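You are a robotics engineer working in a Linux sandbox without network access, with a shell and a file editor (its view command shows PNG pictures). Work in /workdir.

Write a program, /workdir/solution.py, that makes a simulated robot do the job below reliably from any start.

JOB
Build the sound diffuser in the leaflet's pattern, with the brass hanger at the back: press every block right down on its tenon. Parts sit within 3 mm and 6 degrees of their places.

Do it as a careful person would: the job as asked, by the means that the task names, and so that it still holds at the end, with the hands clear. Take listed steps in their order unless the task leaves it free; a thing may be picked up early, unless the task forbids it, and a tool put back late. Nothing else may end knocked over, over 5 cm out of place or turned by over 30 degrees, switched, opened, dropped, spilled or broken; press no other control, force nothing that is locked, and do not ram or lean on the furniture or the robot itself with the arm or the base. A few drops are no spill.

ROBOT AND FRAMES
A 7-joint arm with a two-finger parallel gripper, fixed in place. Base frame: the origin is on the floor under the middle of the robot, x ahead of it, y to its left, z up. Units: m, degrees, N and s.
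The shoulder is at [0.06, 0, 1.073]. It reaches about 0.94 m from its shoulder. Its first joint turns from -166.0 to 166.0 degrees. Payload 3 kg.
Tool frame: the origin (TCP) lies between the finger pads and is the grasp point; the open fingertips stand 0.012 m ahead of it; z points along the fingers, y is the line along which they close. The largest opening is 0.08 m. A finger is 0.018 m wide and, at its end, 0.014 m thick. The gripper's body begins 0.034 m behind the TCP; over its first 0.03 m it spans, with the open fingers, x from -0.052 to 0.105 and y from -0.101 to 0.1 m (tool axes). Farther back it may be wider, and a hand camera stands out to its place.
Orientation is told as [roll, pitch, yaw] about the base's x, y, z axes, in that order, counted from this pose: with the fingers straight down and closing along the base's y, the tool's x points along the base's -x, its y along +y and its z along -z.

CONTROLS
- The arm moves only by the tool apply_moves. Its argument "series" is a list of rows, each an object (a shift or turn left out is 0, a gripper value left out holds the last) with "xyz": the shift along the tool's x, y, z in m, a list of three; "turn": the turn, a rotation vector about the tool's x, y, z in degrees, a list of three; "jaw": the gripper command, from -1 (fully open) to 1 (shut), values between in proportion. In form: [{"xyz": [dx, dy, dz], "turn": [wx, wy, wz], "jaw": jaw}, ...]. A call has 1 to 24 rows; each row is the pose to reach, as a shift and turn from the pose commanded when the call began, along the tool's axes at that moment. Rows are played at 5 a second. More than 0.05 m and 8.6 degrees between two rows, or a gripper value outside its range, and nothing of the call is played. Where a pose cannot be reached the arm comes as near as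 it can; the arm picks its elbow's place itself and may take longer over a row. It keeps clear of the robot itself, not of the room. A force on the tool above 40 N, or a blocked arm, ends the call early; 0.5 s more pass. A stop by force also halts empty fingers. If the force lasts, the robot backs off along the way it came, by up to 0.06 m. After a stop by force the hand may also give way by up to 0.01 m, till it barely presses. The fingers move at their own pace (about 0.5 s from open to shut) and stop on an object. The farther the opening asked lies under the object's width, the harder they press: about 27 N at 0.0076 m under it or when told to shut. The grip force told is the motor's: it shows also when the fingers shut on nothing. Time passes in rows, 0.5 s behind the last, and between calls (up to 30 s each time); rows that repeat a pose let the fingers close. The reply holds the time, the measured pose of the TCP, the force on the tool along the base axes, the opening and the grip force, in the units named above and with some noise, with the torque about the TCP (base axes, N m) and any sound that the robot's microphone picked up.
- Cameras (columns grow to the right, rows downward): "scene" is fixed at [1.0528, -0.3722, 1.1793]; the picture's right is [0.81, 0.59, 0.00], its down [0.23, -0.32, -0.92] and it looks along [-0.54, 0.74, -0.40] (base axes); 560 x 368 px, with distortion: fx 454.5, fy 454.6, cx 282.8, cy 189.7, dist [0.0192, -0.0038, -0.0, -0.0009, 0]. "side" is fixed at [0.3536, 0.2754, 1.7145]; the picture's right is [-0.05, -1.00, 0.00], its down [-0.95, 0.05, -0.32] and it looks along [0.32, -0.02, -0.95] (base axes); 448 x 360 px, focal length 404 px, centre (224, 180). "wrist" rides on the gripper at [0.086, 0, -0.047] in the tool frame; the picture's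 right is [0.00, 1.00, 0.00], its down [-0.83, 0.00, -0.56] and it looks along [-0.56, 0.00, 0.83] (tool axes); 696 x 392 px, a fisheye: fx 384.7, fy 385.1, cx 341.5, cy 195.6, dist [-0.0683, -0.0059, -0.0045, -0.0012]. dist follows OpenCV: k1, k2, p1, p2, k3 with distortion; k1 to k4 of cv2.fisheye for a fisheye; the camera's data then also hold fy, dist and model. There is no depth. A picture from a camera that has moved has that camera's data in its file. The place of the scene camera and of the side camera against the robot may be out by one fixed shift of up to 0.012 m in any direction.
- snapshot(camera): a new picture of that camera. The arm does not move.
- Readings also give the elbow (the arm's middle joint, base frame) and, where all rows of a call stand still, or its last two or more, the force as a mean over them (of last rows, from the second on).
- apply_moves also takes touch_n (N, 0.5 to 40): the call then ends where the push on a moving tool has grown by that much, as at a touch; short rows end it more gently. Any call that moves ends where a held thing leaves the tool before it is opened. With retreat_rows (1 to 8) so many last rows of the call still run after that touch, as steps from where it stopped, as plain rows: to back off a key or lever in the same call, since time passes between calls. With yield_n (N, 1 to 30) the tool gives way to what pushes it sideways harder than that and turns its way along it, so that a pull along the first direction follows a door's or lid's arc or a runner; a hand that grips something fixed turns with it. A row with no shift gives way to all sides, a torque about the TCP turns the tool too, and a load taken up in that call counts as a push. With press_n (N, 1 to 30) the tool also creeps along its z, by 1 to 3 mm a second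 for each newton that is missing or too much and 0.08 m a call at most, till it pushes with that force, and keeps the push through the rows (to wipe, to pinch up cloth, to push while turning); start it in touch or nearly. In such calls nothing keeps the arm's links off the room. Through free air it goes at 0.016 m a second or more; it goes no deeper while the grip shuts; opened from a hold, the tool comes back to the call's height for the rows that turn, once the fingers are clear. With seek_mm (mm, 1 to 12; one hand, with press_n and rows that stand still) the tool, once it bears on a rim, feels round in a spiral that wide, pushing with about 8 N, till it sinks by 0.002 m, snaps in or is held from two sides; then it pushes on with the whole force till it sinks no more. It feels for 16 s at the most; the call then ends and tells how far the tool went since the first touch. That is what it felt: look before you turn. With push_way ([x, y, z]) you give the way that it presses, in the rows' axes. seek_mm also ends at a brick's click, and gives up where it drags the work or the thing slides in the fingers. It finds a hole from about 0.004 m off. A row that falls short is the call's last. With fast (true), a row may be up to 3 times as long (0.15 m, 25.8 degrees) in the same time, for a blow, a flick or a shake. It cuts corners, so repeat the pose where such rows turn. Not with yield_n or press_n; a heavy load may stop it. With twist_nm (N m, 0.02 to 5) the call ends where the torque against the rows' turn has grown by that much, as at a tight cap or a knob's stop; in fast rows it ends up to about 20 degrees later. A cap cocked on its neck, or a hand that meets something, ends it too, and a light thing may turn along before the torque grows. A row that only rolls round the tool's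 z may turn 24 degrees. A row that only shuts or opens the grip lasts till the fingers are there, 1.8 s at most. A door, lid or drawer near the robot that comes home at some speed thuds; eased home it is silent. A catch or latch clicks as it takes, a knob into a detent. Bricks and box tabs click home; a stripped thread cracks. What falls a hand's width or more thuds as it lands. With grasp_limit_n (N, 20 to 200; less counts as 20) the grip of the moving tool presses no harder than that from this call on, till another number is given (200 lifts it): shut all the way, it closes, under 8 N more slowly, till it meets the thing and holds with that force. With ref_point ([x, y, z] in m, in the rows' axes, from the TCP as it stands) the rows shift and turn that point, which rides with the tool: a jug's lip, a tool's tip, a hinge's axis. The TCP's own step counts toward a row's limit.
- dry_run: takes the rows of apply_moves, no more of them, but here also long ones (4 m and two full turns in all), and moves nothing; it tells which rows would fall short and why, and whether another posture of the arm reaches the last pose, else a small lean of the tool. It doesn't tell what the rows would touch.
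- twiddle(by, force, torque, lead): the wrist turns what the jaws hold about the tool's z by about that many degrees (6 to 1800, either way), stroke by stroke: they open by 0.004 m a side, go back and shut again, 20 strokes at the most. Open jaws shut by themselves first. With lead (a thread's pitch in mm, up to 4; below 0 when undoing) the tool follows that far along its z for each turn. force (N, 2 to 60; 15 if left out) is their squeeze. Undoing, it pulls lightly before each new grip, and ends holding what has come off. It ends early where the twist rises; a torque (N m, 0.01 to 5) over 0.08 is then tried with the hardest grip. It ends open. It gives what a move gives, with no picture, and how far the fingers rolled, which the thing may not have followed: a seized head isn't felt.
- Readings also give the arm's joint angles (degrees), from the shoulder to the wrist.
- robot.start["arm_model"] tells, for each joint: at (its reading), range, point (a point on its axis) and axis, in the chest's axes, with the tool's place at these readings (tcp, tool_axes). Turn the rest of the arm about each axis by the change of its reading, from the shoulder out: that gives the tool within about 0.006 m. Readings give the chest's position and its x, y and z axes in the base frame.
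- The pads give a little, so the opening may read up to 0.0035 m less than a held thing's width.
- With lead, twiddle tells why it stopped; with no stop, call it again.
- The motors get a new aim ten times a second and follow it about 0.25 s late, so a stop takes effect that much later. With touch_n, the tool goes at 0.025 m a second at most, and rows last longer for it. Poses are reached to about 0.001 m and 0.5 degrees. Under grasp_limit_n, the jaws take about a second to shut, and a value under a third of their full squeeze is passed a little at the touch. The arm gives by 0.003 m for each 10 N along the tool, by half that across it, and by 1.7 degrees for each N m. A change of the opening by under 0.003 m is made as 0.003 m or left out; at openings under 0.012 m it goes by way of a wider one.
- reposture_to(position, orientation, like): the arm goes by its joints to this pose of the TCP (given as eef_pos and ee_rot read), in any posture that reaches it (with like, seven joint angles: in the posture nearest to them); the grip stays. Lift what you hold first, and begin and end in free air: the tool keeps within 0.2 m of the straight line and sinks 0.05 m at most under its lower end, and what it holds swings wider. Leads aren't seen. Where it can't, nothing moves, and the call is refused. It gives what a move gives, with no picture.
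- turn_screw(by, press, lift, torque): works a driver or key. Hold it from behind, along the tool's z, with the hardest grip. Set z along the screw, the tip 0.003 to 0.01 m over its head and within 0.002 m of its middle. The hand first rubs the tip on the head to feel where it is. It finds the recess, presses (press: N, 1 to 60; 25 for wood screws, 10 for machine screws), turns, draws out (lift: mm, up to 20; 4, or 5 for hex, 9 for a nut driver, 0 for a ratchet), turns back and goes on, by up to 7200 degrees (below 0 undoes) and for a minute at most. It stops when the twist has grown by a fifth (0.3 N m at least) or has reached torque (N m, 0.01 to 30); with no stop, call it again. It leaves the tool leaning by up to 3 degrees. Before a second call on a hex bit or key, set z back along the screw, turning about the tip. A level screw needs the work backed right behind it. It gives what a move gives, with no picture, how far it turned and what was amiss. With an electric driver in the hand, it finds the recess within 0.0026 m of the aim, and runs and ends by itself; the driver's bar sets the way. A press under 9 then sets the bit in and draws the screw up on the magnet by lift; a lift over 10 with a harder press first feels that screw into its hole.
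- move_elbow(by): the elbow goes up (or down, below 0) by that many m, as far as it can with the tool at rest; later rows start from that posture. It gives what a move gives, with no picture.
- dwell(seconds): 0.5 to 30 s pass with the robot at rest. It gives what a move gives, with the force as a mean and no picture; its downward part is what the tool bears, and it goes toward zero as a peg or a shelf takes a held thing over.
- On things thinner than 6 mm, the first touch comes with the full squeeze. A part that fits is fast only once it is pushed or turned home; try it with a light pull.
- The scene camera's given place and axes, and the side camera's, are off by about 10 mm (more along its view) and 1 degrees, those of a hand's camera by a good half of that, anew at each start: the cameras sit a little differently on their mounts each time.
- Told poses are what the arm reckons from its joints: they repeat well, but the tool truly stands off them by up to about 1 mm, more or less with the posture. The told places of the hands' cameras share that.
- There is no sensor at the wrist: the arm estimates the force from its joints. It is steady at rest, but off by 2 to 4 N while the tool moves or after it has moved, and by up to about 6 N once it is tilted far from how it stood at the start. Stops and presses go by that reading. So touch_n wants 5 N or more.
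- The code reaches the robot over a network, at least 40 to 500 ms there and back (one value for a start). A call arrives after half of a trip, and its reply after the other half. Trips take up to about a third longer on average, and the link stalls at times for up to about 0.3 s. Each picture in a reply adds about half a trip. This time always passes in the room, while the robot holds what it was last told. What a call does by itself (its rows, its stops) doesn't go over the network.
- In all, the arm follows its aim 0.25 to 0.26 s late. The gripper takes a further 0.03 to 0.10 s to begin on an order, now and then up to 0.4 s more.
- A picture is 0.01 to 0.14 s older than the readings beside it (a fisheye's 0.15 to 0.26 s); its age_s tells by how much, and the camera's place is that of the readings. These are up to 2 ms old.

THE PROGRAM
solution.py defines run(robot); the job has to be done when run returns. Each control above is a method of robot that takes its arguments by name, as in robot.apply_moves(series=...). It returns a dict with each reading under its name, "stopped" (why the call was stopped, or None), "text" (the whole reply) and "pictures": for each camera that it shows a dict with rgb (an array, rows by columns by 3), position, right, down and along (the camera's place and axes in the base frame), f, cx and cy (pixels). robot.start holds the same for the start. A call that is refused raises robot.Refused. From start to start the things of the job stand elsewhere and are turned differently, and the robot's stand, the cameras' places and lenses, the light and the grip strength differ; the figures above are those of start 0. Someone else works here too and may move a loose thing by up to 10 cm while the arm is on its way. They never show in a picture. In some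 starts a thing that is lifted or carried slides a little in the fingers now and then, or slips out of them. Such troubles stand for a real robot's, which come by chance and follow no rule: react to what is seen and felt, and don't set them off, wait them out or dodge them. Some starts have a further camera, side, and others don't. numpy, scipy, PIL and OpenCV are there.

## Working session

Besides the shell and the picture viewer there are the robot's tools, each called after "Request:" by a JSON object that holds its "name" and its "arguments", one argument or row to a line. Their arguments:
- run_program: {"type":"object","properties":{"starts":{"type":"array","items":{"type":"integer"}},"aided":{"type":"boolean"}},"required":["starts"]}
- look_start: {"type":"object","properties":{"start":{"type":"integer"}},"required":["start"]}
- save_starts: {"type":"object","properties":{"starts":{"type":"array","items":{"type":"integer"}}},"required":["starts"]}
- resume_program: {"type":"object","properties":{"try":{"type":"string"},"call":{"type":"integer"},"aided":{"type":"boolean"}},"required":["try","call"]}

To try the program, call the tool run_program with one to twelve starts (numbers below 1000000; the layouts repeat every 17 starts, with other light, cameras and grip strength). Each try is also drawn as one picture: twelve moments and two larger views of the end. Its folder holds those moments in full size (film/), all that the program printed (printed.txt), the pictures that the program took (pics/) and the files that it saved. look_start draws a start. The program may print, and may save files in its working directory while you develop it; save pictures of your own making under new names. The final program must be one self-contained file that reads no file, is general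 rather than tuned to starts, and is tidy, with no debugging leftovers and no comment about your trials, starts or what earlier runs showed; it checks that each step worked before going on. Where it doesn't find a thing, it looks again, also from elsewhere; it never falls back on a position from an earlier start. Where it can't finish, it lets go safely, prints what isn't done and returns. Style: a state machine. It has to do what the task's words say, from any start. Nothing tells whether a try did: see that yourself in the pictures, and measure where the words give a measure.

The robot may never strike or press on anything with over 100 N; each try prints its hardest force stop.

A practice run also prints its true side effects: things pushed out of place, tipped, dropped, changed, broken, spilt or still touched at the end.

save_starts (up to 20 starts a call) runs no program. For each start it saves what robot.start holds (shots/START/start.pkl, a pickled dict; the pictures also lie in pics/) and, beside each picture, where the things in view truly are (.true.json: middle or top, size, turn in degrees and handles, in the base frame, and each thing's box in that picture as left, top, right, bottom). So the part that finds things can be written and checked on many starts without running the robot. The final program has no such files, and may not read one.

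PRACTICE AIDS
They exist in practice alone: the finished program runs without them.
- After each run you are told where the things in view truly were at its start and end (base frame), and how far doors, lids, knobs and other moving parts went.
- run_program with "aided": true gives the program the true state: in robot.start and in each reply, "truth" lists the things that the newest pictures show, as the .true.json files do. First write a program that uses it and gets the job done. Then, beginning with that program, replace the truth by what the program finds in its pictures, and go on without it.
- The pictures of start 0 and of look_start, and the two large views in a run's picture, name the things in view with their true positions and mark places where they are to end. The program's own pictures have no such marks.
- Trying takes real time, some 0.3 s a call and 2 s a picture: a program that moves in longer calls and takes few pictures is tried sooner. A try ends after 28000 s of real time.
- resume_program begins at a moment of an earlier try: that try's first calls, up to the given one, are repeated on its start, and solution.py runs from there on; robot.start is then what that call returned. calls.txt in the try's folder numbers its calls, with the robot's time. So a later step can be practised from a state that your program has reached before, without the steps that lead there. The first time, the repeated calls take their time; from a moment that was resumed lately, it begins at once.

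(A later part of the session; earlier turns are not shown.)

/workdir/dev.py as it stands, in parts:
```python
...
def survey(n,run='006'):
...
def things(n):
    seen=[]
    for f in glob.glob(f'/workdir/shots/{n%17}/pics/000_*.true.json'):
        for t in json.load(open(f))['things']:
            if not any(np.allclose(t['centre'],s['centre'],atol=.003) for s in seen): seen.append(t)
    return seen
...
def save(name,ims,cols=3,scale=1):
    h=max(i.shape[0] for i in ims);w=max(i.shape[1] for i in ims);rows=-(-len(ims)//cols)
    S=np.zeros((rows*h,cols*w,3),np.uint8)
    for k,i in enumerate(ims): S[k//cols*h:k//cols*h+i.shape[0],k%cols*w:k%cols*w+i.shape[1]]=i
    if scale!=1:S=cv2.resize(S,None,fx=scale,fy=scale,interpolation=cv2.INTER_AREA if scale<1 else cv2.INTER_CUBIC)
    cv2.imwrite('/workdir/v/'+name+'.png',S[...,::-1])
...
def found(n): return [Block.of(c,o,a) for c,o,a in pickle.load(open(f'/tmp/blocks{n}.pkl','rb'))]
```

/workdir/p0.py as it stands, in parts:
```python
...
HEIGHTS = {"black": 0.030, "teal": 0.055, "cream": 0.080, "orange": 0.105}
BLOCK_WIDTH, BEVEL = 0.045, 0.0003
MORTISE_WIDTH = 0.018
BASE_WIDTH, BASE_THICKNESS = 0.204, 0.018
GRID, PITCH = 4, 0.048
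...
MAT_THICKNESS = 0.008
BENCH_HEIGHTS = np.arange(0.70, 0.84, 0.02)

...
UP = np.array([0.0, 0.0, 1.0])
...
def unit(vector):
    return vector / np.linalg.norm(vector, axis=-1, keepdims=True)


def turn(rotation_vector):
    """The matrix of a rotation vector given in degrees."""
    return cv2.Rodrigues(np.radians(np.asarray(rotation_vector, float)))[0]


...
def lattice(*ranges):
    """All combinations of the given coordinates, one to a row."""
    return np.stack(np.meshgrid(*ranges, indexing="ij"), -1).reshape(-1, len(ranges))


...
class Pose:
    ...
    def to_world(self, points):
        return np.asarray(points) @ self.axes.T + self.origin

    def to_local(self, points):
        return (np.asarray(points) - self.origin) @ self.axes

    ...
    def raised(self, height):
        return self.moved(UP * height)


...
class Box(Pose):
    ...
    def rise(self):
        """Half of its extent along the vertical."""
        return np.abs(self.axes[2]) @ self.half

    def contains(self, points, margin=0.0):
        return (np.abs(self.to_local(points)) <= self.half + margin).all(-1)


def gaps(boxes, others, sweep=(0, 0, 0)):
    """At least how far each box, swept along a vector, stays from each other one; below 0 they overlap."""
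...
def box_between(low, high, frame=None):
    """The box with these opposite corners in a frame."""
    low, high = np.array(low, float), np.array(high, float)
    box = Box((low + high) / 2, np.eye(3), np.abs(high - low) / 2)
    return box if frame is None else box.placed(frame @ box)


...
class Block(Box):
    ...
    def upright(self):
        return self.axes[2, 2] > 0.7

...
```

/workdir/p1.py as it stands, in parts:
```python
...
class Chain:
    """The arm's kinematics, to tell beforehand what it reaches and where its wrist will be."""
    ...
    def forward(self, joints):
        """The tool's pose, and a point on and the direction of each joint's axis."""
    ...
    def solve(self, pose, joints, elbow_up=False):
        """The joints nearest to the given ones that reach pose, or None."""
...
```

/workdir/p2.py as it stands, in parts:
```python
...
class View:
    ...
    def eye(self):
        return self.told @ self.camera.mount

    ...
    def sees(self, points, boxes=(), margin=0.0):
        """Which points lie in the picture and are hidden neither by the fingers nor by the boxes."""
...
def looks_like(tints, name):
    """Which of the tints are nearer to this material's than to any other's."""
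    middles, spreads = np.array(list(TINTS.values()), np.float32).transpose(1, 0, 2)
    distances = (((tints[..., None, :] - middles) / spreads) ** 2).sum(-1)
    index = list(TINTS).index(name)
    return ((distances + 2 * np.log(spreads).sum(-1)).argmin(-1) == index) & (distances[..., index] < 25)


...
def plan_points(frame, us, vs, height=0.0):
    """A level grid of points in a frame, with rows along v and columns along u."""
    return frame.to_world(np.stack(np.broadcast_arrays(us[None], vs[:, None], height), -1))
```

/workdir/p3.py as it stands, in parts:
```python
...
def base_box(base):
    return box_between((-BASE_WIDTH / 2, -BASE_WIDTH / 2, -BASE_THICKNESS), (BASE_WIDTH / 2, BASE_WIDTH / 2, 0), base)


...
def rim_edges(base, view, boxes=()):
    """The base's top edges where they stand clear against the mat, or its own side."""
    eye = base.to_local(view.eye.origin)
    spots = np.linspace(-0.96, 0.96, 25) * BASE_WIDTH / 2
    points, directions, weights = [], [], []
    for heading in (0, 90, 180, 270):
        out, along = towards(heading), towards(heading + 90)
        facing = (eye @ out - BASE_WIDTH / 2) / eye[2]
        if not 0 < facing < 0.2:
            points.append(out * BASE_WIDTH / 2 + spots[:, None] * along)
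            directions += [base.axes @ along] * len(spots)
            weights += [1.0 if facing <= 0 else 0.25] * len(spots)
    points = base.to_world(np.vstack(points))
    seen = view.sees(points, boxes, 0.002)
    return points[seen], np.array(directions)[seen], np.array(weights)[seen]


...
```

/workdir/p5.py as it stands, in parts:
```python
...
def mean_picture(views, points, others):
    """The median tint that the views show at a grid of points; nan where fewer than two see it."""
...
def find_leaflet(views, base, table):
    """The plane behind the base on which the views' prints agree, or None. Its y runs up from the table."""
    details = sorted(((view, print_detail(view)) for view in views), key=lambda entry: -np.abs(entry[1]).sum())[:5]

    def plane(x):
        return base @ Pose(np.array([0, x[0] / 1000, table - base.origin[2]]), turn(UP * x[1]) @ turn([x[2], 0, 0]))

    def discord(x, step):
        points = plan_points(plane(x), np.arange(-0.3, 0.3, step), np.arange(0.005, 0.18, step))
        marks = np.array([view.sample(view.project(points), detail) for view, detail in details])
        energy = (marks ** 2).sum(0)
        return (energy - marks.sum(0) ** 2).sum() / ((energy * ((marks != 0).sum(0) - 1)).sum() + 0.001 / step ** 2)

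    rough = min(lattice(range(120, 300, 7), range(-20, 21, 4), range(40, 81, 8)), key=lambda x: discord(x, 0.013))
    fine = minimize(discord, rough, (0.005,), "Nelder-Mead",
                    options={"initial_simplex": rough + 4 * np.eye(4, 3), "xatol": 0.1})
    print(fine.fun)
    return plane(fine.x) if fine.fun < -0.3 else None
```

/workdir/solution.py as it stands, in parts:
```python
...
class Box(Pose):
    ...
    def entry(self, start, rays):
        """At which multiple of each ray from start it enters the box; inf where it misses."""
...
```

```bash
cd /workdir && python3 - <<'E'
s=open('/workdir/p5.py').read()
a=s.index("    print(fine.fun)")
s=s[:a]+'''    if fine.fun > -0.6:
        return None
    card, xs = plane(fine.x), np.arange(-0.5, 0.5, 0.004)
    paper = looks_like(mean_picture(views, plan_points(card, xs, np.arange(0.004, 0.1, 0.004)), []), "paper")
    xs = xs[paper.mean(0) > 0.5]
    if len(xs) < 2:
        return None
    return box_between((xs[0] - 0.005, -0.01, -0.15), (xs[-1] + 0.005, 0.75 * np.ptp(xs), 0.003), card)


def read_pattern(views, leaflet, others):
    """The colour of each cell in the leaflet's square picture of the finished diffuser, or None."""
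    step = 0.0015
    half_x, half_y, half_z = leaflet.half
    tints = mean_picture(views, plan_points(leaflet, np.arange(-half_x, half_x, step),
                                            np.arange(half_y, -half_y, -step), half_z - 0.003), others)
    paper = looks_like(tints, "paper")
    coloured = np.uint8(np.isfinite(tints[..., 0]) & ~paper)
    solid = cv2.morphologyEx(cv2.morphologyEx(coloured, cv2.MORPH_OPEN, np.ones((3, 3))), cv2.MORPH_CLOSE, np.ones((3, 3)))
    solid = cv2.morphologyEx(solid, cv2.MORPH_OPEN, np.ones((17, 17)))
    for left, top, width, height, area in cv2.connectedComponentsWithStats(solid)[2][1:]:
        if area < 0.9 * width * height or abs(width - height) > 0.12 * width:
            continue
        pattern = {}
        for cell in itertools.product(range(GRID), repeat=2):
            middle = [top, left] + (0.5 + (np.array(cell) - (GRID - 1) / 2) * PITCH / BASE_WIDTH) * [height, width]
            row, column = middle.astype(int)
            patch = tints[row - 2:row + 3, column - 2:column + 3]
            pattern.update({cell: colour for colour in HEIGHTS if looks_like(patch, colour).mean() > 0.7})
        tab_on_top = coloured[top - 3, left + width // 2 - 3:left + width // 2 + 4].mean() > 0.5
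        if tab_on_top and all(list(pattern.values()).count(colour) == GRID for colour in HEIGHTS):
            return pattern
    return None


class Ground:
    """The mat, and the bare table around it, where a block can be put down."""
    CELL = 0.004

    def __init__(self, views, base, others):
        self.frame = base
        self.us, self.vs = (np.arange(low, high, self.CELL) for low, high in WORK_AREA)
        points = plan_points(base, self.us, self.vs, -BASE_THICKNESS)
        green = np.uint8(looks_like(mean_picture(views, points, others), "mat"))
        green = cv2.morphologyEx(green, cv2.MORPH_OPEN, np.ones((4, 4))) > 0
        middle, size, heading = cv2.minAreaRect(np.float32(points[green][:, :2]))
        self.mat_top = points[0, 0, 2]
        self.table_top = self.mat_top - MAT_THICKNESS
        self.mat = Box(np.r_[middle, self.table_top], turn(UP * heading), np.r_[np.array(size) / 2, MAT_THICKNESS])
        self.table = Box(np.r_[middle, self.table_top - 0.05], base.axes, np.array([1.0, 1.0, 0.05]))
        tints = mean_picture(views, points - UP * MAT_THICKNESS, others)
        bare = looks_like(tints, "cream") & (tints[..., 2] > -0.05)
        firm = cv2.morphologyEx(np.uint8(bare | self.mat.contains(points, 0.012)), cv2.MORPH_CLOSE, np.ones((3, 3)))
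        self.to_edge = cv2.distanceTransform(np.pad(firm, 1), cv2.DIST_L2, 3)[1:-1, 1:-1] * self.CELL

    def edge_distance(self, points):
        """How far the points lie inside the firm and bare ground."""
        u, v, _ = self.frame.to_local(points).T
        return self.to_edge[np.searchsorted(self.vs[:-1], v), np.searchsorted(self.us[:-1], u)]

    def rest(self, block):
        """The level block set down at its place, or None where it wouldn't stand firm."""
        corners = block.corners()
        if self.edge_distance(corners).min() < 0.016:
            return None
        block = block.raised(self.mat_top + block.rise() - block.origin[2])
        if (np.abs(self.mat.to_local(corners))[:, :2] < self.mat.half[:2] - 0.002).all():
            return block
        block = block.raised(-MAT_THICKNESS)
        return block if gaps([block], [self.mat])[0, 0] > 0.007 else None
'''
s=s.replace('"""The plane behind the base on which the views\' prints agree, or None. Its y runs up from the table."""','"""The leaflet with its stand, as a box whose y runs up the card and whose z faces the reader, or None.\n\n    The card lies in that plane behind the base on which the views\' prints agree.\n    """')
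open('/workdir/p5.py','w').write(s)
s=open('/workdir/p0.py').read()
s=s.replace("BENCH_HEIGHTS =","WORK_AREA = ((-0.52, 0.54), (-0.25, 0.28))  # to the right of and behind the base's middle\nBENCH_HEIGHTS =")
open('/workdir/p0.py','w').write(s)
E
cat > t_leaf.py <<'E'
exec(open('/workdir/dev.py').read())
ims=[]
for n in range(9):
    st,cam,views,base=survey(n); F=found(n); t0=time.time()
    L=find_leaflet(views,base,base.origin[2]-.026)
    pat=read_pattern(views,L,F)
    G=Ground(views,base,F+[base_box(base)])
    print(n,L.half,pat and ' '.join(''.join(pat[i,j][0] for j in range(4)) for i in range(4)),G.mat.half,base.to_local(G.mat.origin),round(time.time()-t0))
    P=plan_points(base,G.us,G.vs,-.026)
    m=np.nan_to_num(mean_picture(views,P,F)+cam.cast); g=m[...,2]-(m[...,0]+m[...,1])/3
    im=np.clip(np.exp(np.stack([g+m[...,0],g,g+m[...,1]],-1)),0,255).astype(np.uint8)
    im[(G.to_edge>0)&(G.to_edge<.005)]=(255,0,0); im[G.mat.contains(P,.002)&~G.mat.contains(P,-.002)]=(0,255,0); im[L.contains(P+UP*.003)]//=2
    ims.append(im[::-1])
    pickle.dump((L.origin,L.axes,L.half,pat),open(f'/tmp/leaf{n}.pkl','wb'))
save('leaf',ims,3,2)
E
python3 t_leaf.py
```

```text
0 [0.213  0.161  0.0765] otcb bcot cbto tobc [0.13  0.366 0.008] [ 0.002  0.004 -0.026] 6
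1 [0.213  0.161  0.0765] otcb bcot cbto tobc [0.132 0.368 0.008] [ 0.004  0.002 -0.026] 5
2 [0.215  0.1625 0.0765] otcb bcot cbto tobc [0.13  0.366 0.008] [ 0.006  0.004 -0.026] 5
3 [0.215  0.1625 0.0765] otcb bcot cbto tobc [0.13  0.364 0.008] [ 0.004  0.004 -0.026] 5
4 [0.213  0.161  0.0765] otcb bcot cbto tobc [0.13  0.368 0.008] [ 0.004  0.004 -0.026] 5
5 [0.213  0.161  0.0765] otcb bcot cbto tobc [0.13  0.366 0.008] [ 0.002  0.004 -0.026] 5
6 [0.215  0.1625 0.0765] otcb bcot cbto tobc [0.13  0.366 0.008] [ 0.006  0.004 -0.026] 6
7 [0.213  0.161  0.0765] otcb bcot cbto tobc [0.132 0.366 0.008] [ 0.006  0.006 -0.026] 5
8 [0.213  0.161  0.0765] otcb bcot cbto tobc [0.13  0.368 0.008] [ 0.004  0.004 -0.026] 5
```

View /workdir/v/leaf.png

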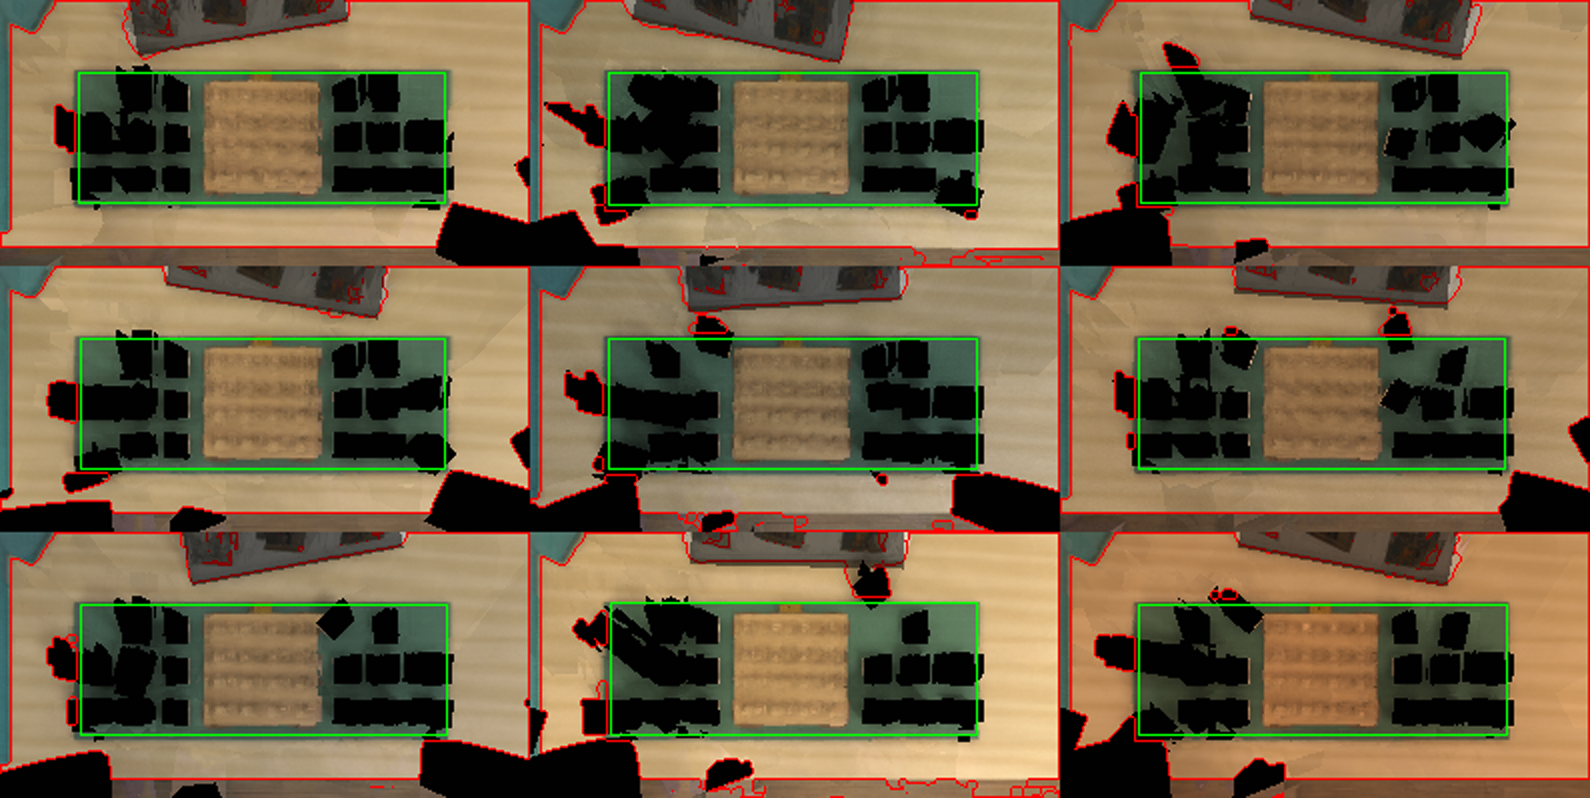

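```bash
cd /workdir && python3 - <<'E'
s=open('/workdir/p5.py').read()
s=s.replace("cv2.MORPH_OPEN, np.ones((4, 4))) > 0","cv2.MORPH_OPEN, np.ones((3, 3))) > 0")
s=s.replace('''        bare = looks_like(tints, "cream") & (tints[..., 2] > -0.05)
''','''        bare = looks_like(tints, "cream")
        bare &= tints[..., 2] > np.median(tints[bare][:, 2]) - 0.22
''')
open('/workdir/p5.py','w').write(s)
E
cat >> p4.py <<'E'


def mortise_mark(block, end, views, others):
    """How much the middle of an end face differs from its rim; None if no view shows it well."""
    spots = lattice(*[np.linspace(-0.017, 0.017, 19)] * 2)
    points = block.to_world(np.c_[spots, np.full(len(spots), end * block.half[2])])
    facing = [(unit(view.eye.origin - points.mean(0)) @ block.axes[:, 2] * end, view) for view in views]
    facing = [(cosine, view) for cosine, view in facing
              if cosine > 0.45 and np.linalg.norm(view.eye.origin - points[0]) < 0.5 * cosine
              and view.sees(points, others, 0.002).all()]
    if not facing:
        return None
    lightness = max(facing, key=lambda entry: entry[0])[1].tints(points)[:, 2]
    terms = np.c_[np.ones(len(spots)), spots * 100, (spots * 100) ** 2, spots.prod(1) * 1e4]
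    ring = np.abs(spots).max(1)
    rim, middle = ring > MORTISE_WIDTH / 2 + 0.002, ring < MORTISE_WIDTH / 2 - 0.001
    trend = np.linalg.solve(terms[rim].T @ terms[rim] + np.diag([0, 0, 0, 30, 30, 0]), terms[rim].T @ lightness[rim])
    return np.sqrt(np.mean((lightness - terms @ trend)[middle] ** 2))
E
cat > t_end.py <<'E'
exec(open('/workdir/dev.py').read())
up={c:[] for c in HEIGHTS}
for n in range(9):
    st,cam,views,base=survey(n); F=found(n)
    print(n,'base-bottom',np.median([base.origin[2]-b.origin[2]+b.rise() for b in F]).round(4),end=' ')
    for b in F:
        others=[o for o in F if o is not b]+[base_box(base)]
        for s in (-1,1):
            m=[mortise_mark(b,s,[v],others) for v in views]; m=[round(float(x),3) for x in m if x is not None]
            if b.upright(): up[b.colour]+=m
            elif m: print(b.colour,s,m,end=' ')
    print()
for c,m in up.items(): print(c,len(m),np.percentile(m,[50,90,99,100]))
ch=Chain(st); j=np.array(st['joint angles']); t,p,a=ch.forward(j); print(t.to_local(p)); print(ch.low,ch.high)
for t in things(9): 
    if t['tilt']: print(t)
E
python3 t_end.py
```

```text
0 base-bottom 0.0173 
1 base-bottom 0.0171 
2 base-bottom 0.0174 
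3 base-bottom 0.0172 
4 base-bottom 0.017 
5 base-bottom 0.0173 teal -1 [0.834] 
6 base-bottom 0.0174 teal -1 [0.776, 0.801] 
7 base-bottom 0.0172 teal -1 [0.049] 
8 base-bottom 0.0172 teal -1 [0.076] 
black 106 [0.036 0.09  0.097 0.098]
teal 98 [0.058 0.067 0.072 0.073]
cream 141 [0.055 0.072 0.08  0.085]
orange 107 [0.05   0.061  0.0669 0.073 ]
[[ 0.416   0.0222 -0.0646]
 [ 0.416   0.0222 -0.0646]
 [ 0.5132  0.0248 -0.3652]
 [ 0.4347  0.0205 -0.3906]
 [ 0.0879  0.0039 -0.207 ]
 [ 0.0879  0.0039 -0.207 ]
 [ 0.     -0.     -0.1   ]]
[-159.  -94. -159.   42. -159.   12. -204.] [159.  94. 159. 169. 159. 174. 114.]
{'name': 'orange block', 'centre': [0.479, 0.64, 0.77], 'size': [0.045, 0.045, 0.105], 'yaw': 30.0, 'tilt': 90, 'foot_top_z': [0.748, 0.793], 'box': [636, 23, 699, 131]}
{'name': 'orange block', 'centre': [0.368, 0.653, 0.77], 'size': [0.045, 0.045, 0.105], 'yaw': -103.0, 'tilt': 90, 'foot_top_z': [0.748, 0.793], 'box': [634, -38, 707, 47]}
{'name': 'teal block', 'centre': [0.765, 0.368, 0.77], 'size': [0.045, 0.045, 0.055], 'yaw': 133.0, 'tilt': 90, 'foot_top_z': [0.748, 0.793], 'box': [441, 229, 502, 293]}
{'name': 'cream block', 'centre': [0.484, 0.515, 0.77], 'size': [0.045, 0.045, 0.08], 'yaw': -100.0, 'tilt': 90, 'foot_top_z': [0.748, 0.793], 'box': [572, 27, 656, 101]}
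{'name': 'teal block', 'centre': [0.549, 0.582, 0.77], 'size': [0.045, 0.045, 0.055], 'yaw': -14.0, 'tilt': 90, 'foot_top_z': [0.748, 0.793], 'box': [611, 88, 665, 152]}
```

```bash
cd /workdir && python3 - <<'E'
s=open('/workdir/p4.py').read()
a=s.index("def mortise_mark")
s=s[:a]+'''def mortise_mark(block, end, views, others):
    """How much darker than its rim an end face is in the middle; None if no view shows it well."""
    spots = lattice(*[np.linspace(-0.016, 0.016, 17)] * 2)
    points = block.to_world(np.c_[spots, np.full(len(spots), end * block.half[2])])
    facing = [(unit(view.eye.origin - points.mean(0)) @ block.axes[:, 2] * end, view) for view in views]
    facing = [(cosine, view) for cosine, view in facing
              if cosine > 0.45 and np.linalg.norm(view.eye.origin - points[0]) < 0.6 * cosine
              and view.sees(points, others, 0.001).all()]
    if not facing:
        return None
    lightness = max(facing, key=lambda entry: entry[0])[1].tints(points)[:, 2]
    terms = np.c_[np.ones(len(spots)), spots]
    ring = np.abs(spots).max(1)
    rim, middle = ring > MORTISE_WIDTH / 2 + 0.002, ring < MORTISE_WIDTH / 2
    trend = terms @ np.linalg.lstsq(terms[rim], lightness[rim], rcond=None)[0]
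    return np.percentile((trend - lightness)[middle], 85)
'''
open('/workdir/p4.py','w').write(s)
s=open('/workdir/p3.py').read()
s=s.replace("points.append(out * BASE_WIDTH / 2 + spots[:, None] * along)","points.append(out * BASE_WIDTH / 2 + spots[:, None] * along - UP * 2 * BEVEL)")
open('/workdir/p3.py','w').write(s)
E
rm /tmp/cal*.pkl; python3 t_end.py | head -13
```

```text
0 base-bottom 0.0179 
1 base-bottom 0.0177 
2 base-bottom 0.018 
3 base-bottom 0.0178 
4 base-bottom 0.0176 teal -1 [0.457] 
5 base-bottom 0.0179 teal -1 [0.519] teal -1 [1.321] 
6 base-bottom 0.018 teal -1 [0.973, 1.091, 1.276, 1.325] 
7 base-bottom 0.0178 teal -1 [0.072, 0.033] 
8 base-bottom 0.0178 teal -1 [-0.006, -0.013] 
black 140 [0.0005 0.0291 0.067  0.072 ]
teal 107 [0.051  0.0784 0.087  0.089 ]
cream 162 [0.043  0.066  0.0754 0.085 ]
orange 113 [0.049  0.0818 0.0958 0.098 ]
```

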